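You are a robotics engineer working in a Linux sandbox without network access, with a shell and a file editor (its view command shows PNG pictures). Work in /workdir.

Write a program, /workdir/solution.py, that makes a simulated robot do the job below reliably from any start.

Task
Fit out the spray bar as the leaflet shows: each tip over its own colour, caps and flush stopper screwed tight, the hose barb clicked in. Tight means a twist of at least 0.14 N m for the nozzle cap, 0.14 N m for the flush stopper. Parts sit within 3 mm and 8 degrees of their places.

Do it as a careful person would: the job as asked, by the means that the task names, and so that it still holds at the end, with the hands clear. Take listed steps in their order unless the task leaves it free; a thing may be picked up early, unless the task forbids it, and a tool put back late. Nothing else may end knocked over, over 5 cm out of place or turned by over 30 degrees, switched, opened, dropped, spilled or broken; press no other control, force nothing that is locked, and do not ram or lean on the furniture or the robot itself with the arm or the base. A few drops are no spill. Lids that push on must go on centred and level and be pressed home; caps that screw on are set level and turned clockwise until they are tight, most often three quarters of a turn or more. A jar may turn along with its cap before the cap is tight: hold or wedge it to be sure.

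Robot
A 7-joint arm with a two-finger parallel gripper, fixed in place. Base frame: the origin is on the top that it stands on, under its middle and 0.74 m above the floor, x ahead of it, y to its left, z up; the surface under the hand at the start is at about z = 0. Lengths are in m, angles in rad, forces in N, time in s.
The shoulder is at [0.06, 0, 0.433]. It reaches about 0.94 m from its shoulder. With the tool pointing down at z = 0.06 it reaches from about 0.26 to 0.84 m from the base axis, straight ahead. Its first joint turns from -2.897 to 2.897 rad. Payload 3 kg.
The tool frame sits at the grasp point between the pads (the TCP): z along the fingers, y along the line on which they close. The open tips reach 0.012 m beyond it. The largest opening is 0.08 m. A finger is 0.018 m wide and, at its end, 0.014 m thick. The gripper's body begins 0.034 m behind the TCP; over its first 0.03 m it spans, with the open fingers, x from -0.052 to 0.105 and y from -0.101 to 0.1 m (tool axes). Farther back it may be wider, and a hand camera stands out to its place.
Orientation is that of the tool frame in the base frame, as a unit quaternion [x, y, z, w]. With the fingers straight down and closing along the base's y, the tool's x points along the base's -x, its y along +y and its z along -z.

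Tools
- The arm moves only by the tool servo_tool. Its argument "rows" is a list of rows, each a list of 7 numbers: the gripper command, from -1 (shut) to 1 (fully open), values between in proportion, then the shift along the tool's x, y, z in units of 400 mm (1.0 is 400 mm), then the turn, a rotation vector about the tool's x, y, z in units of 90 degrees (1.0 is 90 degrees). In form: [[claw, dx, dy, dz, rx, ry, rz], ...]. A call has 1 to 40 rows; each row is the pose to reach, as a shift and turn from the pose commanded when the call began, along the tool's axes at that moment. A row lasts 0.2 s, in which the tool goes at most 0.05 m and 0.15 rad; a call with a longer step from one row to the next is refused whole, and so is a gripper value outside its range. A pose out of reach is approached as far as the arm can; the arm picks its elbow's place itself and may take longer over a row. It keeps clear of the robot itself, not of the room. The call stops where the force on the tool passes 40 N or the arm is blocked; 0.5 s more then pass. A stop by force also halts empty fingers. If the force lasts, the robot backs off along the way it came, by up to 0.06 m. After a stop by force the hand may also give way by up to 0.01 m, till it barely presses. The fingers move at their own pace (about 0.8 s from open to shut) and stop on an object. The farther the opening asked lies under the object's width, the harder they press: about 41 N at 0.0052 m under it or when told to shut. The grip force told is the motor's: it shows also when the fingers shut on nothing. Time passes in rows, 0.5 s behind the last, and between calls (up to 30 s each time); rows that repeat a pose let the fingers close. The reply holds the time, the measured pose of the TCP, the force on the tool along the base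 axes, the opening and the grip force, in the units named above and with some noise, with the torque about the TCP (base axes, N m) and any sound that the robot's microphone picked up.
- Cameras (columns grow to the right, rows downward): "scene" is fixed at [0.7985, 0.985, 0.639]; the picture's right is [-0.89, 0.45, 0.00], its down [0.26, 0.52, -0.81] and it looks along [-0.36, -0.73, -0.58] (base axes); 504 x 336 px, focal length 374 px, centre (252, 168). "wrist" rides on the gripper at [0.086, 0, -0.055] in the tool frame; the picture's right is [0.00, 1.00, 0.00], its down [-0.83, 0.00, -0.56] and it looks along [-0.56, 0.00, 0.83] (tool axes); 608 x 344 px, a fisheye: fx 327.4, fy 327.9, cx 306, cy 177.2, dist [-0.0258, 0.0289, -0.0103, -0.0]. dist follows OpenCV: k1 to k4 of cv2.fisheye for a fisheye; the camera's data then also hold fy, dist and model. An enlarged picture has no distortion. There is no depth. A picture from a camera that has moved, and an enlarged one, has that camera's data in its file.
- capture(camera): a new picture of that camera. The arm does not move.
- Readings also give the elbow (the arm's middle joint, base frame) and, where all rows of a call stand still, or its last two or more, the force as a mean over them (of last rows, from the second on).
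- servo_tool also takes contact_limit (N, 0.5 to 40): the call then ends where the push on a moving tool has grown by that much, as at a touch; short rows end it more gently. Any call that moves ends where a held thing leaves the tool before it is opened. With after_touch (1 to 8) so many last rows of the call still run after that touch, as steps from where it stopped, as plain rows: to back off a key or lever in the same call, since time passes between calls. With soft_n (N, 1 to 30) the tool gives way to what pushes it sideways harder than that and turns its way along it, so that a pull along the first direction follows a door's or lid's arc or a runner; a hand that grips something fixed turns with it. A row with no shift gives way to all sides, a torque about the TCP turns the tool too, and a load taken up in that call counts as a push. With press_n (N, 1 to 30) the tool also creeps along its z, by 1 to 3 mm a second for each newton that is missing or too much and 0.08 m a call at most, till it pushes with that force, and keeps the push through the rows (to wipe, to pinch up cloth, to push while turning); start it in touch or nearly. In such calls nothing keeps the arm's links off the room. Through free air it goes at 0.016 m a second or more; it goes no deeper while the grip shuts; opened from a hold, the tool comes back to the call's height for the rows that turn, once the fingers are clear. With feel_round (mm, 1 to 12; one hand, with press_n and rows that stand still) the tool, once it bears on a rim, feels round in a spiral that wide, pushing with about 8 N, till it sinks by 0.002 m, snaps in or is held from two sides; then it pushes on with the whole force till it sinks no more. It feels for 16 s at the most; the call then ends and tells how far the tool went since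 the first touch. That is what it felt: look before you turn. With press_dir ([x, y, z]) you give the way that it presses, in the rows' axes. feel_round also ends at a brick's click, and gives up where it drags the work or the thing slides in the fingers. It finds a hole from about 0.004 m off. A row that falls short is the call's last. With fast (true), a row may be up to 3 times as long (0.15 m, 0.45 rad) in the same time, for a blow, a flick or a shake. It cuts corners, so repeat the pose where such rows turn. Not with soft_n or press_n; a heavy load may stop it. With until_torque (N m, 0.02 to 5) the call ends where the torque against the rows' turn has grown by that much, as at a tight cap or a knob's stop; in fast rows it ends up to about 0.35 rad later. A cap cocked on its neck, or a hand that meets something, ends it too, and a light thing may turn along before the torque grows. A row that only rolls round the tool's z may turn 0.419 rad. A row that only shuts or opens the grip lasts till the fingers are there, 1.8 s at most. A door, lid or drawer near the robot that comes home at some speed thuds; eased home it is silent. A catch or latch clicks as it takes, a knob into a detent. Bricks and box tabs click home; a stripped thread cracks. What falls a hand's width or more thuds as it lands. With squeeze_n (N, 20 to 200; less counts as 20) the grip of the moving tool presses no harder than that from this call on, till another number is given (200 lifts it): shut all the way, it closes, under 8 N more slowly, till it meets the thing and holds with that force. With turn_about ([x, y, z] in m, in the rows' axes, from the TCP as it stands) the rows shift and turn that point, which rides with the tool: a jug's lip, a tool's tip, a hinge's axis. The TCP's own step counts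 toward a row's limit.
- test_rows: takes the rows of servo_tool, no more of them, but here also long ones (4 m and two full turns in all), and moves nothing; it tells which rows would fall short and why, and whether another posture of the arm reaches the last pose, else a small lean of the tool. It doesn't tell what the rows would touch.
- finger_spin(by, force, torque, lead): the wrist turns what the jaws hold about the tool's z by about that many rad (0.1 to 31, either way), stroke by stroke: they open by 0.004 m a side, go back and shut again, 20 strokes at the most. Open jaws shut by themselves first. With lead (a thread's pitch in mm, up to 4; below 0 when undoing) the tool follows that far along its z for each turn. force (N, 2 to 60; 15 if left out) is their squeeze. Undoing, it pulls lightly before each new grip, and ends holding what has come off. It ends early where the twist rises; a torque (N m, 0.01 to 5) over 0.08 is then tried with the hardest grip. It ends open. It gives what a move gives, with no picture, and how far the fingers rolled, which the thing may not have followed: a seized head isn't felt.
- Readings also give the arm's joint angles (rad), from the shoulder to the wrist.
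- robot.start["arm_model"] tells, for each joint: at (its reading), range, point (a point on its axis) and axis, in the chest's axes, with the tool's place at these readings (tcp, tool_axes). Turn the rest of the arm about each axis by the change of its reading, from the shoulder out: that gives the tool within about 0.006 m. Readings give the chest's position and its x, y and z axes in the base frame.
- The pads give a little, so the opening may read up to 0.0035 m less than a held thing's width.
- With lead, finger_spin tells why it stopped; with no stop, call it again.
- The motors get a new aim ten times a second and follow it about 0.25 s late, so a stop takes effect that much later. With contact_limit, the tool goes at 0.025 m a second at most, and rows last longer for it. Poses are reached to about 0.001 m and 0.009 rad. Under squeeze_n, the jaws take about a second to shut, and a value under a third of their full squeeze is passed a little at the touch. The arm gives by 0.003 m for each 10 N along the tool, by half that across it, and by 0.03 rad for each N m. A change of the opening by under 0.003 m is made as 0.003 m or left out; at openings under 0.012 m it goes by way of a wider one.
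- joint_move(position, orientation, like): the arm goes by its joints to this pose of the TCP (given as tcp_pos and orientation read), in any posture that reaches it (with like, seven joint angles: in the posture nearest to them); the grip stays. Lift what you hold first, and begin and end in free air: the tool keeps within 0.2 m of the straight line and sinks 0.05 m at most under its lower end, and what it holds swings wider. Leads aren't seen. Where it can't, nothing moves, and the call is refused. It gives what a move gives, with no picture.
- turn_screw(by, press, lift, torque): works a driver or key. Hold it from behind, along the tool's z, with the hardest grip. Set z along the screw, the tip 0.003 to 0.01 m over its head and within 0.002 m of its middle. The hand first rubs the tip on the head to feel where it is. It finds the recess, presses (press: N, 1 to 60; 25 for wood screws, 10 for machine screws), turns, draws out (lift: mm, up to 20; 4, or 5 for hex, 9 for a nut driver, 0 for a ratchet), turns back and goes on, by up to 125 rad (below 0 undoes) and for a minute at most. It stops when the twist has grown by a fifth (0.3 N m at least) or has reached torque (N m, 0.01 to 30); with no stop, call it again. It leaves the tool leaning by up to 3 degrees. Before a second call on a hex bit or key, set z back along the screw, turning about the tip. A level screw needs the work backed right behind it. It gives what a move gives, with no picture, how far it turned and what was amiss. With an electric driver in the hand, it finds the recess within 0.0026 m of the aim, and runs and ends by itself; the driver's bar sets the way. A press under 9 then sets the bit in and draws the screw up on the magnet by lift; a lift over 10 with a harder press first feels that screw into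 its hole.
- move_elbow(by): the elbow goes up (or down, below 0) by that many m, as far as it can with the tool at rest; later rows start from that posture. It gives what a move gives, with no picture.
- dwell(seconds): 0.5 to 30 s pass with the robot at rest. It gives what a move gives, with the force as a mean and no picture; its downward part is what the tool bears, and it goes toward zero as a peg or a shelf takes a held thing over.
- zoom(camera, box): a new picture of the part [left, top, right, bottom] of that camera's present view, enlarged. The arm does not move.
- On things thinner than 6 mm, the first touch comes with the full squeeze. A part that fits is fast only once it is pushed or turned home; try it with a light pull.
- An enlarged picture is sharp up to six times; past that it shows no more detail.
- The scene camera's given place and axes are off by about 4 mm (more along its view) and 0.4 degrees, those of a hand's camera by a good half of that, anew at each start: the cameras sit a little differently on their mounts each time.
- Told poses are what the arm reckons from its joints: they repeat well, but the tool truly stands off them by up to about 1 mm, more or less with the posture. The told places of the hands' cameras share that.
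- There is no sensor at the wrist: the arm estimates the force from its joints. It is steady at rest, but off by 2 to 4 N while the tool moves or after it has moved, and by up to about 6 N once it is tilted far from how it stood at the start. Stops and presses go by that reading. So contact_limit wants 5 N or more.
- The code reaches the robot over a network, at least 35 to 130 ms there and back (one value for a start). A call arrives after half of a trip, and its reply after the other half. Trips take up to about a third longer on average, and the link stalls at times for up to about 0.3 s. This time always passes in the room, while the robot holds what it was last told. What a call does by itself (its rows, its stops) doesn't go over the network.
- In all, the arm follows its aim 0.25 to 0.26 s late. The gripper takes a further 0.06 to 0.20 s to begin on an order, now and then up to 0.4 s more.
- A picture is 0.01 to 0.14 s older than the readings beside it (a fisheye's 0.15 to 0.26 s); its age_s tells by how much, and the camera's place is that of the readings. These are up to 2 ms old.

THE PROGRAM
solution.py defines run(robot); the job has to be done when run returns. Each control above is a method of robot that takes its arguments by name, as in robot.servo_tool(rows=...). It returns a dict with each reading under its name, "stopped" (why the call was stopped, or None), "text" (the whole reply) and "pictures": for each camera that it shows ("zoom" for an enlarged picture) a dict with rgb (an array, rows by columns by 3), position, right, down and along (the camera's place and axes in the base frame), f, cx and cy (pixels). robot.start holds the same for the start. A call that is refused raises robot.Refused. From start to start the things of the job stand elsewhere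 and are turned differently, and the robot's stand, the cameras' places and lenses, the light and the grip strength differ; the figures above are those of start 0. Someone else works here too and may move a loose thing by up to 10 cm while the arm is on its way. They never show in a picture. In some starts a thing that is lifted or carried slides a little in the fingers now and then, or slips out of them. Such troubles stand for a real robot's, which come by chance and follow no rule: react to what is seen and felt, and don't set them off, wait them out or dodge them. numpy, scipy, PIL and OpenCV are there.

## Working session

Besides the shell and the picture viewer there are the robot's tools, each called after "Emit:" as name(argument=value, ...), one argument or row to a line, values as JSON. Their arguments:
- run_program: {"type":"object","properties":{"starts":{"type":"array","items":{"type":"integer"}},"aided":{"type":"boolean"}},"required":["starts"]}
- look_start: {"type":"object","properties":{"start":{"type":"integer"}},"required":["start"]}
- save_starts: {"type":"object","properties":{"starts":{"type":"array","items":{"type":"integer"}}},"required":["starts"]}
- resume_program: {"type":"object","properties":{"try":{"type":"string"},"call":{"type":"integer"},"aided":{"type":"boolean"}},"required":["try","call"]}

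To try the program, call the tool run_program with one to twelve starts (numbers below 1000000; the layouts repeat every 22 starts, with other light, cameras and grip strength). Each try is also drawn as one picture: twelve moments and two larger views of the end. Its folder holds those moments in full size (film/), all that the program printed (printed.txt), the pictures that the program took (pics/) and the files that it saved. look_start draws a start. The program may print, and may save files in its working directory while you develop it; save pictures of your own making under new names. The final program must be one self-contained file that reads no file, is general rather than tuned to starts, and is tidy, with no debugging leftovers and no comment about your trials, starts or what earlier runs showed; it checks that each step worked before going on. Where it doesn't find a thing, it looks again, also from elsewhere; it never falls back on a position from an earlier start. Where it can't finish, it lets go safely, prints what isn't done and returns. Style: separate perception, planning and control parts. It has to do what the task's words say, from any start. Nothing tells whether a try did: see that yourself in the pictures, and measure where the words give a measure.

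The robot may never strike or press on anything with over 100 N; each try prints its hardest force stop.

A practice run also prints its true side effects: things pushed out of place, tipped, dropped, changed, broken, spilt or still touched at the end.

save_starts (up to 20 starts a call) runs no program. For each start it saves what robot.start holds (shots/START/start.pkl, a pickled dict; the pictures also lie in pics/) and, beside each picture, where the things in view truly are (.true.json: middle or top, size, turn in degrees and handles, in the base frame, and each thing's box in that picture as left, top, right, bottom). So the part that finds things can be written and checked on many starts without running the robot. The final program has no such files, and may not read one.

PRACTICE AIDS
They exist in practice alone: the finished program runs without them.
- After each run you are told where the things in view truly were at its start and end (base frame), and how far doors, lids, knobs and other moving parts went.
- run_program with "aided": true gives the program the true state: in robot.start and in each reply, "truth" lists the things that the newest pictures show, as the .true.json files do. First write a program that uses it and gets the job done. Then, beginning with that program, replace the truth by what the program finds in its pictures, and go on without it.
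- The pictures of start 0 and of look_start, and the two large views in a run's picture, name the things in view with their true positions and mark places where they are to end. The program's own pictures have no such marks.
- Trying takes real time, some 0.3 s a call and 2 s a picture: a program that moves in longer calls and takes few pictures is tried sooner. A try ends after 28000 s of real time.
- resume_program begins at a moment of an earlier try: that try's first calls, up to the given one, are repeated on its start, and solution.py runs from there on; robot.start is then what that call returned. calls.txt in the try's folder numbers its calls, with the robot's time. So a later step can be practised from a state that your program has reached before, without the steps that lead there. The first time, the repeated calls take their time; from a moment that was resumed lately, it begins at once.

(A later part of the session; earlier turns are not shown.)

View /tmp/m.png

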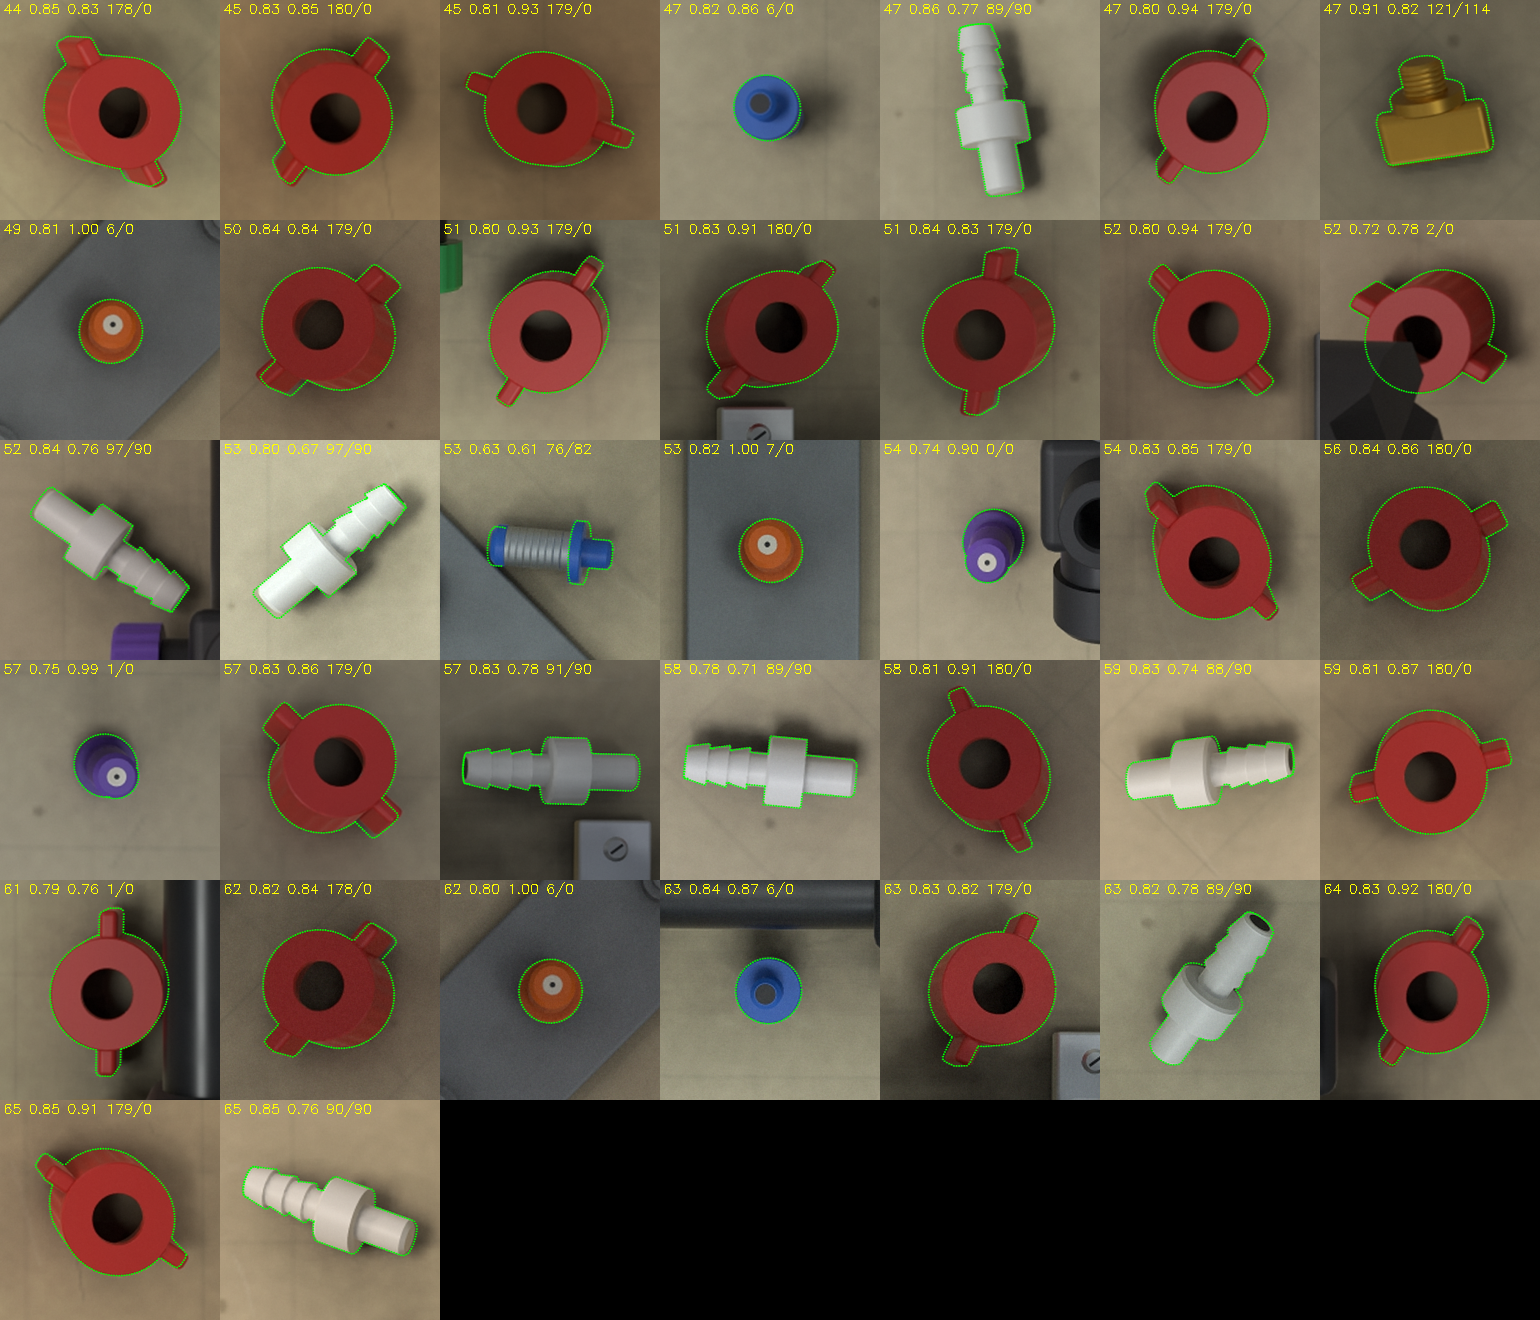

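```bash
cd /workdir && ls && wc -l src/* tools/* exp/*
```

```text
exp
pics
runs
shots
solution.py
src
start0
tools
   97 src/a_head.py
  159 src/b_shapes.py
  256 src/c_see.py
   65 src/kin.py
    3 tools/data.py
   21 tools/dev.py
   21 tools/layouts.py
   16 tools/mont.py
   14 exp/e1.py
   31 exp/e2.py
   27 exp/e3.py
   17 exp/e4.py
   15 exp/e5.py
   39 exp/e6.py
   55 exp/lib0.py
   72 exp/lib1.py
   14 exp/view0.py
  922 total
```

```bash
cd /workdir && cat src/a_head.py src/b_shapes.py src/kin.py
```

```text
"""Fit out the spray bar: strainers, seals, tips, caps, hose barb, flush stopper.

The file has four parts: shapes (what the parts and the hand look like), perception
(finding things in pictures), planning (postures, grasps and free paths) and control
(moving the arm and doing the steps of the leaflet).
"""
import time
from dataclasses import dataclass
from functools import cached_property

import cv2
import numpy as np
from scipy import ndimage
from scipy.optimize import least_squares
from scipy.spatial import ConvexHull
from scipy.spatial.transform import Rotation

MM = 0.001
UP = np.array([0.0, 0.0, 1.0])


def unit(v):
    v = np.asarray(v, float)
    return v / np.maximum(np.linalg.norm(v, axis=-1, keepdims=True), 1e-12)


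def turn(rotvec):
    return Rotation.from_rotvec(rotvec).as_matrix()


def rotvec_of(matrix):
    return Rotation.from_matrix(matrix).as_rotvec()


def wrap(angle):
    return (angle + np.pi) % (2 * np.pi) - np.pi


def heading(v):
    return float(np.arctan2(v[1], v[0]))


def flat(angle):
    return np.array([np.cos(angle), np.sin(angle), 0.0])


def angle_between(a, b):
    return float(np.arccos(np.clip(unit(a) @ unit(b), -1, 1)))


@dataclass(frozen=True, eq=False)
class Pose:
    """A rigid frame: place p and axes R (as columns)."""
    p: np.ndarray
    R: np.ndarray

    def __matmul__(self, other):
        return Pose(self.p + self.R @ other.p, self.R @ other.R)

    def inverse(self):
        return Pose(-self.R.T @ self.p, self.R.T)

    def apply(self, points):
        return np.asarray(points, float) @ self.R.T + self.p

    def local(self, points):
        return (np.asarray(points, float) - self.p) @ self.R

    def shifted(self, shift):
        return Pose(self.p + np.asarray(shift, float), self.R)

    def turned(self, rotvec, about=None):
        about = self.p if about is None else about
        spin = turn(rotvec)
        return Pose(about + spin @ (self.p - about), spin @ self.R)

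    def towards(self, other, share):
        spin = turn(share * rotvec_of(other.R @ self.R.T))
        return Pose(self.p + share * (other.p - self.p), spin @ self.R)

    def gap_to(self, other):
        return (float(np.linalg.norm(other.p - self.p)),
                float(np.linalg.norm(rotvec_of(other.R @ self.R.T))))

    @property
    def axis(self):
        return self.R[:, 2]


def tool_axes(yaw, pitch=0.0):
    """Fingers down. yaw leads from the camera to the fingers; pitch > 0 lowers the camera."""
    return turn(yaw * UP) @ turn([0.0, -pitch, 0.0]) @ np.diag([-1.0, 1.0, -1.0])



def tool_pose(reading):
    return Pose(np.array(reading["tcp_pos"]), Rotation.from_quat(reading["orientation"]).as_matrix())


# ---------------------------------------------------------------------------- shapes

class Piece:
    """A convex lump of one colour; corners are given in mm."""

    def __init__(self, corners, paint):
        hull = ConvexHull(np.asarray(corners, float) * MM)
        self.points = hull.points[hull.vertices]
        self.planes = np.unique(np.round(hull.equations, 6), axis=0)
        self.paint = paint

    def entry(self, origin, rays):
        """How far along each ray the piece begins; infinite where the ray misses it."""
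        slope = rays @ self.planes[:, :3].T
        far = -(self.planes[:, :3] @ origin + self.planes[:, 3]) / np.where(slope == 0, 1e-12, slope)
        enter = np.where(slope < 0, far, 0).max(1)
        leave = np.where(slope >= 0, far, np.inf).min(1)
        return np.where(enter < leave, enter, np.inf)


def ring(radius, height, count=40):
    angle = np.arange(count) * 2 * np.pi / count
    return np.stack([radius * np.cos(angle), radius * np.sin(angle), np.full(count, height)], 1)


def lathe(paint, *profile):
    return Piece(np.vstack([ring(radius, height) for radius, height in profile]), paint)


def corners(x, y, z):
    return np.array([[a, b, c] for a in x for b in y for c in z], float)


def slab(paint, x, y, z, rounding):
    inner = corners(*[(low + rounding, high - rounding) for low, high in (x, y, z)])
    ball = rounding * unit([p for p in corners(*[(-1, 0, 1)] * 3) if p.any()])
    return Piece((inner[:, None] + ball).reshape(-1, 3), paint)


@dataclass(frozen=True)
class Hold:
    """Where the pads may take a part (mm, along its axis from its lower end)."""
    middle: float            # the pads' place when the part lies
    lowest: float            # the finger tips' place when it stands
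    width: float
    across: tuple = None     # the line on which the pads close, and its leeway; None: any
    fits: bool = True        # whether the part can be fitted while held so


@dataclass(frozen=True, eq=False)
class Kind:
    """A sort of part. Its frame lies in its lower end, with z along its axis."""
    name: str
    paint: str
    pieces: tuple
    rests: tuple             # tilt and spin (degrees) in which it lies still
    holds: tuple
    winged: bool = False

    @cached_property
    def points(self):
        return np.vstack([piece.points for piece in self.pieces])

    @cached_property
    def centre(self):
        return UP * self.points[:, 2].max() / 2

    @cached_property
    def size(self):
        return float(np.linalg.norm(self.points - self.centre, axis=1).max())

    def resting(self, place, R):
        """The pose with these axes whose middle is over the place and whose lowest point is level with it."""
        middle = R @ self.centre
        return Pose(np.asarray(place) - [middle[0], middle[1], (self.points @ R[2]).min()], R)


def tip_kind(paint):
    return Kind(f"{paint} tip", paint,
                (lathe(paint, (8.5, 0), (8.5, 2.2)), lathe(paint, (6.2, 2.2), (6.2, 13.8), (5.1, 15))),
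                ((0, 0), (101, 0), (180, 0)), (Hold(10, 4.5, 12.4),))


STRAINER = Kind("strainer", "blue",
                (lathe("blue", (4.7, 0), (5.3, 0.6), (5.3, 3)), lathe(None, (5.3, 3), (5.3, 23.2)),
                 lathe("blue", (8.5, 23.2), (8.5, 26)), lathe("blue", (3.9, 26), (3.9, 32.5), (3.4, 33))),
                ((0, 0), (82, 0)), (Hold(27, 27, 7.8),))
SEAL = Kind("seal", "black", (lathe("black", (8.5, 0), (8.5, 2.6)),), ((0, 0),), (Hold(1.3, -1.5, 17),))
TIPS = {paint: tip_kind(paint) for paint in ("yellow", "purple", "green", "orange")}
CAP = Kind("cap", "red",
           (lathe("red", (14.9, 0), (14.9, 19.2), (14.1, 20)), slab("red", (-21.8, 21.8), (-2.5, 2.5), (3, 19), 1.2)),
           ((0, 0), (180, 0), (90, 37), (90, 0), (90, -37)), (Hold(10, 5, 30, (90, 28)),), winged=True)
BARB = Kind("hose barb", "white",
            (lathe("white", (4.2, 0), (4.9, 0.8), (4.9, 14)), lathe("white", (9, 14), (9, 24)),
             lathe("white", (4.2, 24), (4.2, 46)), lathe("white", (5.5, 29), (4.2, 34.5)),
             lathe("white", (5.5, 34.5), (4.2, 40)), lathe("white", (5.5, 40), (4.2, 46))),
            ((90, 0), (0, 0)), (Hold(22, 15, 18),))
STOPPER = Kind("flush stopper", "brass",
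               (lathe("brass", (5, 0), (5.85, 0.9), (5.85, 9)), lathe("brass", (10, 9), (10, 13)),
                slab("brass", (-15, 15), (-3, 3), (13, 28), 2)),
               ((114, 0), (0, 0)), (Hold(21, 15, 30, (0, 0)),), winged=True)
KINDS = (STRAINER, SEAL, *TIPS.values(), CAP, BARB, STOPPER)


@dataclass(eq=False)
class Thing:
    kind: Kind
    pose: Pose
    match: float = 1.0       # how well the pictures bore it out, from 0 to 1

    @property
    def middle(self):
        return self.pose.apply(self.kind.centre)

    @property
    def floor(self):
        return float(self.pose.apply(self.kind.points)[:, 2].min())

    @property
    def solids(self):
        return [(piece, self.pose) for piece in self.kind.pieces]


@dataclass(frozen=True)
class Port:
    """An opening on top of the bar (mm): its place along the bar, its rim's height, its bore."""
    name: str
    along: float
    top: float
    bore: float


NOZZLES = (Port("first nozzle", -90, 77.2, 6), Port("middle nozzle", 0, 77.2, 6), Port("third nozzle", 90, 77.2, 6))
FLUSH, INLET = Port("FLUSH", -168, 64, 6.1), Port("IN", 168, 64, 5)
PORTS = (FLUSH, *NOZZLES, INLET)
CHAMFER = 1.2
KNOB = np.array([0, 33, 33]) * MM

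# The bar's frame lies on the table under the middle nozzle, x towards IN, y towards the knobs.
# Its lumps are boxes: x, y and z from and to, in mm.
BAR_BOXES = (
    [((-204, 204), (-14, 14), (18, 47))]
    + [((p.along - 16, p.along + 16), (-16, 16), (16, 52)) for p in PORTS]
    + [((p.along - 12, p.along + 12), (-12, 12), (50, p.top)) for p in PORTS]
    + [((p.along - 12, p.along + 12), (14, 41), (21, 45)) for p in NOZZLES]
    + [((x - 9, x + 9), (-18, 18), (0, 53)) for x in (-125, 125)]
    + [((x - 9, x + 9), (-37, 37), (0, 5)) for x in (-125, 125)])
BAR_PIECES = [Piece(corners(*box), None) for box in BAR_BOXES]

# The leaflet's frame lies under the middle of its lower edge, y towards the reader.
LEAFLET_HALF, LEAFLET_DEPTH, LEAFLET_HEIGHT = 0.21, 0.188, 0.265
LEAFLET = Piece(np.vstack([corners((-210, 210), (0, -190), (0,)), corners((-210, 210), (-185, -193), (265,))]), None)

# One finger in the tool's axes, from its pad's face outwards.
FINGER = Piece(np.vstack([corners((-9.3, 9.3), (0, 15), (9.5, -9.5)),
                          corners((-11, 11), (6, 27), (-22, -45))]), None)
FINGER_REACH = 0.0105

class Kinematics:
    """Forward and inverse kinematics, for many postures at once."""

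    def __init__(self, start):
        model = start["arm_model"]
        chest = Pose(np.array(start["chest position"]), np.array(start["chest axes"]).T)
        self.at = np.array(model["at"])
        self.low, self.high = np.array(model["range"]).T
        self.points = chest.apply(model["point"])
        self.axes = unit(np.array(model["axis"]) @ chest.R.T)
        self.tool = Pose(chest.apply(model["tcp"]), Rotation.from_quat(start["orientation"]).as_matrix())
        self.skew = np.array([np.cross(np.eye(3), a) for a in self.axes])

    def forward(self, q):
        """Tool places, tool axes, and a point on and the way of each joint's axis."""
        q = np.atleast_2d(q) - self.at
        n = len(q)
        R, t = np.tile(np.eye(3), (n, 1, 1)), np.zeros((n, 3))
        points, axes = np.empty((n, 7, 3)), np.empty((n, 7, 3))
        for j, K in enumerate(self.skew):
            points[:, j], axes[:, j] = R @ self.points[j] + t, R @ self.axes[j]
            a = q[:, j, None, None]
            R = R @ (np.eye(3) + np.sin(a) * K + (1 - np.cos(a)) * (K @ K))
            t = points[:, j] - R @ self.points[j]
        return R @ self.tool.p + t, R @ self.tool.R, points, axes

    def inverse(self, poses, seed=None, margin=0.06):
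        """Postures for the poses, with the elbow high or near the seed, and which of them hold."""
        p, R = np.array([x.p for x in poses]), np.array([x.R for x in poses])
        low, high = self.low + margin, self.high - margin
        q = self._upright(p, R) if seed is None else np.array(np.broadcast_to(seed, (len(p), 7)))
        q = np.clip(q, low, high)
        rest = q.copy()
        for step in range(60):
            tp, tR, points, axes = self.forward(q)
            error = np.hstack([p - tp, 0.3 * rotvec_of(R @ tR.transpose(0, 2, 1))])
            size = np.linalg.norm(error, axis=1)
            if step == 59 or (step > 8 and size.max() < 1e-4):
                break
            J = np.concatenate([np.cross(axes, tp[:, None] - points), 0.3 * axes], 2).transpose(0, 2, 1)
            error *= np.minimum(1, 0.1 / np.maximum(size, 1e-9))[:, None]
            pull = np.zeros_like(q)
            if step < 40:
                pull[:, 2] = 0.3 * (rest[:, 2] - q[:, 2])
                pull += 0.5 * (np.clip(q, low + 0.15, high - 0.15) - q)
            free = np.ones_like(q)
            for _ in range(2):
                Jf = J * free[:, None]
                gain = Jf.transpose(0, 2, 1) @ np.linalg.inv(Jf @ Jf.transpose(0, 2, 1) + 1e-4 * np.eye(6))
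                move = pull * free + (gain @ (error[..., None] - Jf @ pull[..., None]))[..., 0]
                free = free * ~(((q <= low) & (move < 0)) | ((q >= high) & (move > 0)))
            q = np.clip(q + np.clip(move, -0.4, 0.4), low, high)
        return q, size < 5e-4

    def _upright(self, p, R):
        wrist = p - 0.207 * R[:, :, 2] - self.points[0]
        swing = np.arctan2(wrist[:, 1], wrist[:, 0])
        out = np.clip((np.hypot(wrist[:, 0], wrist[:, 1]) - 0.25) / 0.5, 0, 1)
        yaw = np.arctan2(-R[:, 1, 0], -R[:, 0, 0])
        middle = (self.low[6] + self.high[6]) / 2
        zero = np.zeros(len(p))
        return np.stack([swing, 1.3 * out - 0.2, zero, 2.85 - 1.9 * out, zero, 0.4 + 0.6 * out,
                         middle + wrap(swing - yaw - middle)], 1)
```

```bash
cd /workdir && cat src/c_see.py tools/dev.py
```

```text
# ---------------------------------------------------------------------------- perception

# Colours are judged against the table's: hue (degrees, from red over yellow) and its leeway.
HUES = {"red": (15, 27), "orange": (55, 13), "brass": (80, 13), "yellow": (80, 13),
        "green": (180, 35), "blue": (243, 24), "purple": (292, 22)}


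def soft(x):
    return np.clip(0.5 + 0.5 * x, 0, 1)


def tones(rgb):
    """Redness, yellowness and lightness of each pixel, as logarithms."""
    r, g, b = cv2.split(np.log(cv2.GaussianBlur(rgb.astype(np.float32), (0, 0), 0.8) + 12))
    return cv2.merge([r - g, (r + g) / 2 - b, (r + g + b) / 3])


def sample(image, pixels):
    """The image's values at the pixels; zero outside it."""
    grid = np.asarray(pixels, np.float32).reshape(-1, 2)
    rows = np.resize(grid, (len(grid) // 1000 + 1, 1000, 2)) if len(grid) else np.zeros((1, 1, 2), np.float32)
    values = cv2.remap(image, rows, None, cv2.INTER_LINEAR)
    return values.reshape(-1, *image.shape[2:])[:len(grid)].reshape(*np.shape(pixels)[:-1], *image.shape[2:])


class Eye:
    """The hand's camera: where it sits on the tool, and how it sees the table's colour."""

    def __init__(self, start):
        picture = start["pictures"]["wrist"]
        axes = Rotation.from_matrix(np.array([picture[k] for k in ("right", "down", "along")]).T).as_matrix()
        self.told = tool_pose(start).inverse() @ Pose(np.array(picture["position"]), axes)
        self.mount = self.told
        self.f, self.centre = picture["f"], np.array([picture["cx"], picture["cy"]])
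        self.frame = np.array(picture["rgb"].shape[1::-1])
        self.table = np.array([0.07, 0.22, 4.9], np.float32)

    def learn_table(self, views):
        values = np.vstack([tones(view.rgb)[::4, ::4].reshape(-1, 3) for view in views])
        tan = (values[:, 1] > 0.1) & (np.abs(values[:, 0] - 0.08) < 0.14) & (values[:, 2] > 4)
        for _ in range(6):
            if tan.sum() > 100:
                self.table = np.median(values[tan], axis=0)
            tan = (np.linalg.norm(values[:, :2] - self.table[:2], axis=1) < 0.05) & (values[:, 2] > 4)

    def box(self, tool, target, half):
        """The part of the picture that shows the target and what lies within half of it."""
        way = (tool @ self.mount).local(target)
        middle = self.centre + self.f * angle_between(way, UP) * unit(way[:2])
        size = np.clip(self.f * np.arctan(half / np.linalg.norm(way)), 40, self.frame[1] / 2)
        middle = np.clip(middle, size, self.frame - size)
        return [float(v) for v in (*(middle - size), *(middle + size))]


class View:
    """An enlarged picture from the hand, with the tool's pose and opening when it was taken."""

    def __init__(self, picture, tool, gap, eye):
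        self.rgb, self.f = np.asarray(picture["rgb"]), picture["f"]
        self.centre = np.array([picture["cx"], picture["cy"]])
        self.frame = np.array(self.rgb.shape[1::-1])
        self.tool, self.gap, self.eye = tool, gap, eye
        self._evidence = {}

    @property
    def camera(self):
        return self.tool @ self.eye.mount

    def project(self, points):
        local = self.camera.local(points)
        return local[..., :2] / np.maximum(local[..., 2:], 0.01) * self.f + self.centre

    def rays(self, pixels):
        way = (np.asarray(pixels, float) - self.centre) / self.f
        return unit(np.concatenate([way, np.ones_like(way[..., :1])], -1) @ self.camera.R.T)

    def on_level(self, pixels, height):
        rays, origin = self.rays(pixels), self.camera.p
        return origin + rays * (height - origin[2]) / np.minimum(rays[..., 2:], -0.05)

    def scale(self, point):
        """Pixels for each metre at that point."""
        return self.f / max(self.camera.local(point)[2], 0.02)

    def holds(self, pixels, margin=0):
        return np.all((pixels >= margin) & (pixels < self.frame - 1 - margin), axis=-1)

    @property
    def fingers(self):
        mirror = np.diag([-1.0, -1.0, 1.0])
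        return [(FINGER, self.tool @ Pose(R @ [0, self.gap / 2, 0], R)) for R in (np.eye(3), mirror)]

    def cover(self, solids, grow=0):
        """The pixels that the solids take up, grown by so many pixels."""
        mask = np.zeros(self.rgb.shape[:2], np.uint8)
        for piece, pose in solids:
            pixels = np.clip(self.project(pose.apply(piece.points)), -2e4, 2e4)
            cv2.fillConvexPoly(mask, cv2.convexHull(np.round(pixels).astype(np.int32)), 1)
        return cv2.dilate(mask, np.ones((2 * int(grow) + 1,) * 2, np.uint8)) > 0

    @cached_property
    def tone(self):
        return tones(self.rgb) - self.eye.table

    @cached_property
    def backdrop(self):
        """The lightness of what lies round each pixel, within some 4 cm."""
        width = int(np.clip(9 * self.frame[0] / (0.07 * self.scale(self.on_level(self.frame / 2, 0))), 12, 150))
        small = cv2.resize(self.tone[..., 2], (width, width), interpolation=cv2.INTER_AREA)
        return cv2.resize(ndimage.percentile_filter(small, 60, size=9, mode="reflect"), tuple(self.frame))

    def evidence(self, paint):
        """How much each pixel looks like that paint, from 0 to 1."""
        if paint not in self._evidence:
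            self._evidence[paint] = self._judge(paint).astype(np.float32)
        return self._evidence[paint]

    def _judge(self, paint):
        red, yellow, light = cv2.split(self.tone)
        if paint in HUES:
            hue, leeway = np.radians(HUES[paint])
            off = np.abs(wrap(np.arctan2(yellow + 0.1, red + 0.04) - hue))
            return soft((np.hypot(red + 0.04, yellow + 0.1) - 0.38) / 0.1) * soft((leeway - off) / 0.08)
        if paint == "table":
            return soft((0.075 - np.hypot(red, yellow - 0.05 * np.minimum(light, 0))) / 0.03) * soft((light + 1.1) / 0.1)
        grey = soft((0.12 - np.hypot(red + 0.07, (yellow + 0.18) / 2)) / 0.03)
        if paint == "white":
            lift = light - self.backdrop
            return grey * soft((-0.085 - yellow) / 0.03) * soft((yellow + 0.205) / 0.04 + lift / 0.2)
        if paint == "black":
            return grey * soft((self.backdrop - light - 0.45) / 0.15)
        return grey * soft((-0.65 - light) / 0.15)


def outline(view, thing, others):
    """Points on the part of a thing's outline that shows, with their pixels and outward normals."""
    step, origin = 0.7 * MM * view.scale(thing.middle), view.camera.p
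    found = []
    for piece in (p for p in thing.kind.pieces if p.paint):
        points = thing.pose.apply(piece.points)
        pixels = view.project(points)
        order = cv2.convexHull(pixels.astype(np.float32), returnPoints=False)[:, 0]
        order = np.append(order, order[0])
        sides = np.diff(pixels[order], axis=0)
        run = np.append(0, np.cumsum(np.linalg.norm(sides, axis=1)))
        at = np.arange(step / 2, run[-1], max(step, 1.5))
        along = unit(sides[np.searchsorted(run, at) - 1])
        points = np.stack([np.interp(at, run, c) for c in points[order].T], 1)
        found.append((points, np.stack([along[:, 1], -along[:, 0]], 1), np.full(len(at), id(piece))))
    points, normals, owner = (np.concatenate(column) for column in zip(*found))
    pixels, depth = view.project(points), np.linalg.norm(points - origin, axis=1)
    outside, inside = view.rays(pixels + 0.4 * step * normals), view.rays(pixels - 0.4 * step * normals)
    shown = view.holds(pixels, 6)
    for piece, pose in thing.solids + list(others):
        entry = piece.entry(pose.local(origin), outside @ pose.R)
        limit = np.inf if piece.paint == thing.kind.paint else depth
        shown &= (entry >= limit) | (owner == id(piece))
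    for piece, pose in view.fingers:
        for rays in (outside, inside):
            shown &= np.isinf(piece.entry(pose.local(origin), rays @ pose.R))
    return points[shown], pixels[shown], normals[shown]


def find_edges(view, paint, pixels, normals, reach):
    """How far outward of each pixel the paint ends, within reach, and how clear that edge is."""
    width = 3
    steps = np.arange(-int(reach) - 2 * width, int(reach) + 2 * width + 1)
    lines = pixels[:, None] + steps[:, None] * normals[:, None]
    tone = sample(view.tone, lines)
    profile = -tone[..., 2] / 0.6 if paint in ("black", "bore") else sample(view.evidence(paint), lines)
    drop = ndimage.correlate1d(profile, np.r_[np.ones(width), 0, -np.ones(width)] / width, axis=1)
    drop = np.where(view.holds(lines, width + 1), drop, 0)[:, 2 * width:-2 * width]
    near = np.exp(-0.5 * (steps[2 * width:-2 * width] / max(reach, 1)) ** 2)
    rows, best = np.arange(len(pixels)), np.argmax(drop * near, axis=1)
    colour = sample(view.rgb.astype(np.float32), lines)
    change = np.linalg.norm(ndimage.gaussian_filter1d(colour, 0.8, axis=1, order=1), axis=2)
    window = best[:, None] + 2 * width + np.arange(-width, width + 1)
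    peak = window[rows, np.argmax(change[rows[:, None], window] * np.hanning(2 * width + 7)[3:-3], axis=1)]
    a, b, c = (change[rows, peak + k] for k in (-1, 0, 1))
    shift = np.clip(0.5 * (a - c) / np.minimum(a - 2 * b + c, -1e-6), -0.5, 0.5)
    return steps[peak] + shift, soft((drop[rows, best] - 0.3) / 0.15)


def fit(view, thing, spread, axes=np.eye(3), others=(), reach=3 * MM):
    """Moves a thing till its outline lies on the picture's edges.

    spread tells how far its middle (m) and its turn (rad) may be off, along and about the axes.
    """
    kind, pose, match = thing.kind, thing.pose, 0.0
    stiffness = np.diag(np.append(1 / np.square(spread), (0.03 * MM) ** -2))
    stiffness[:3, :3], stiffness[3:6, 3:6] = (axes @ s @ axes.T for s in (stiffness[:3, :3], stiffness[3:6, 3:6]))
    scale = view.scale(thing.middle)
    for span in np.geomspace(reach, 0.4 * MM, 7):
        now = Thing(kind, pose)
        points, pixels, normals = outline(view, now, others)
        if len(points) < 12:
            return Thing(kind, pose, 0.0)
        offsets, clear = find_edges(view, kind.paint, pixels, normals, max(span * scale, 2))
        local = view.camera.local(points)
        slope = np.column_stack([normals, -np.sum(normals * local[:, :2], 1) / local[:, 2]]) @ view.camera.R.T
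        offsets = offsets * local[:, 2] / view.f
        J = np.column_stack([slope, np.cross(points - now.middle, slope), np.ones(len(points))])
        drift = np.concatenate([now.middle - thing.middle, rotvec_of(pose.R @ thing.pose.R.T), [0]])
        move, tolerance = np.zeros(7), max(span / 3, 0.8 / scale)
        for _ in range(5):
            weight = clear / (1 + ((offsets - J @ move) / tolerance) ** 2) ** 2 / max(tolerance, 0.2 * MM) ** 2
            move = np.linalg.solve(J.T @ (J * weight[:, None]) + stiffness, J.T @ (weight * offsets) - stiffness @ drift)
        pose = pose.turned(move[3:6], now.middle).shifted(move[:3])
        match = float(np.mean(clear * (np.abs(offsets - J @ move) < max(0.3 * MM, 1.2 / scale))))
    return Thing(kind, pose, match)


def search(view, kind, poses, reach, hidden=None):
    """The one of the poses that, slid level by up to reach, covers the kind's paint best."""
    middle = poses[0].apply(kind.centre)
    zoom = min(1.0, 1.6 / MM / view.scale(middle))
    half, slide = (int(np.ceil(zoom * view.scale(middle) * 1.2 * d)) for d in (kind.size + 3 * MM, reach))
    corner = zoom * view.project(middle) - half
    warp = np.column_stack([zoom * np.eye(2), slide - corner])
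    evidence = view.evidence(kind.paint)
    if kind is SEAL:
        evidence = np.maximum(evidence, small_holes(evidence > 0.5, (6 * MM * view.scale(middle)) ** 2 * np.pi))
    seen = ~view.cover(view.fingers) if hidden is None else ~(hidden | view.cover(view.fingers))
    vote = cv2.warpAffine(cv2.GaussianBlur((2 * evidence - 1) * seen, (0, 0), 0.4 / zoom), warp, (2 * (half + slide) + 1,) * 2)
    best = (-np.inf,)
    for pose in poses:
        mask = np.zeros((2 * half + 1,) * 2, np.uint8)
        for piece in sorted(kind.pieces, key=lambda p: -np.linalg.norm(pose.apply(p.points.mean(0)) - view.camera.p)):
            pixels = zoom * view.project(pose.apply(piece.points)) - corner
            cv2.fillConvexPoly(mask, cv2.convexHull(np.round(16 * pixels).astype(np.int32)), int(bool(piece.paint)), shift=4)
        _, score, _, at = cv2.minMaxLoc(cv2.matchTemplate(vote, mask.astype(np.float32), cv2.TM_CCORR))
        best = max(best, (score, pose, mask, at), key=lambda b: b[0])
    _, pose, mask, (u, v) = best
    patch = vote[v:v + 2 * half + 1, u:u + 2 * half + 1]
    near = cv2.dilate(mask, np.ones((2 * int(3 * MM * zoom * view.scale(middle)) + 1,) * 2, np.uint8)) > 0
    both, inside = np.sum((patch > 0) & (mask > 0)), mask > 0
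    either = both + np.sum((patch < 0) & inside) + np.sum((patch > 0) & near & ~inside) + 0.3 * np.sum((patch == 0) & inside)
    old = pose.apply(kind.centre)
    new = view.on_level(view.project(old) + (np.array([u, v]) - slide) / zoom, old[2])
    return Thing(kind, pose.shifted(new - old), both / max(either, 1))


def small_holes(mask, area):
    _, labels, stats, _ = cv2.connectedComponentsWithStats((~mask).astype(np.uint8), connectivity=4)
    return ((stats[:, cv2.CC_STAT_AREA] < area)[labels] & ~mask).astype(np.float32)


def resting_poses(kind, place):
    poses = []
    for tilt, spin in np.radians(kind.rests):
        upright = abs(np.sin(tilt)) < 0.1
        for yaw in np.radians(np.arange(0, (180 if kind.winged else 1) if upright else 360, 12)):
            poses.append(kind.resting(place, turn(yaw * UP) @ turn([tilt, 0, 0]) @ turn(spin * UP)))
    return poses
"""exec'd by the offline scripts: loads src and adds drawing helpers"""
import glob,pickle,sys,time
for _f in sorted(glob.glob('src/[a-z]_*.py')): exec(compile(open(_f).read(),_f,'exec'))
from tools.data import *
from tools.mont import mont
np.set_printoptions(precision=4,suppress=True,linewidth=170)
def view_of(l,eye): return View(l['pic'],tool_pose(l['arm']),l['arm']['finger_gap'],eye)
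def bgr(v): return np.ascontiguousarray(v.rgb[...,::-1])
def draw_solids(im,v,solids,c=(0,255,0)):
    for piece,pose in solids:
        cv2.polylines(im,[cv2.convexHull(np.round(np.clip(v.project(pose.apply(piece.points)),-1e4,1e4)*16).astype(np.int32))],True,c,1,cv2.LINE_AA,4)
    return im
def draw_thing(im,v,t,c=(0,255,0),others=()):
    _,px,_=outline(v,t,others)
    for p in px: cv2.circle(im,tuple(np.round(p*16).astype(int)),10,c,-1,cv2.LINE_AA,4)
    return im
def crop(im,c,h,out=None):
    o=out or 2*h; z=o/(2*h)
    return cv2.warpAffine(im,np.array([[z,0,o/2-z*c[0]],[0,z,o/2-z*c[1]]]),(o,o),flags=cv2.INTER_CUBIC)
def label(im,t,row=0): cv2.putText(im,t,(3,13+14*row),0,0.45,(0,255,255),1); return im
def tilt_of(p): return np.degrees(angle_between(p.axis,UP))
```

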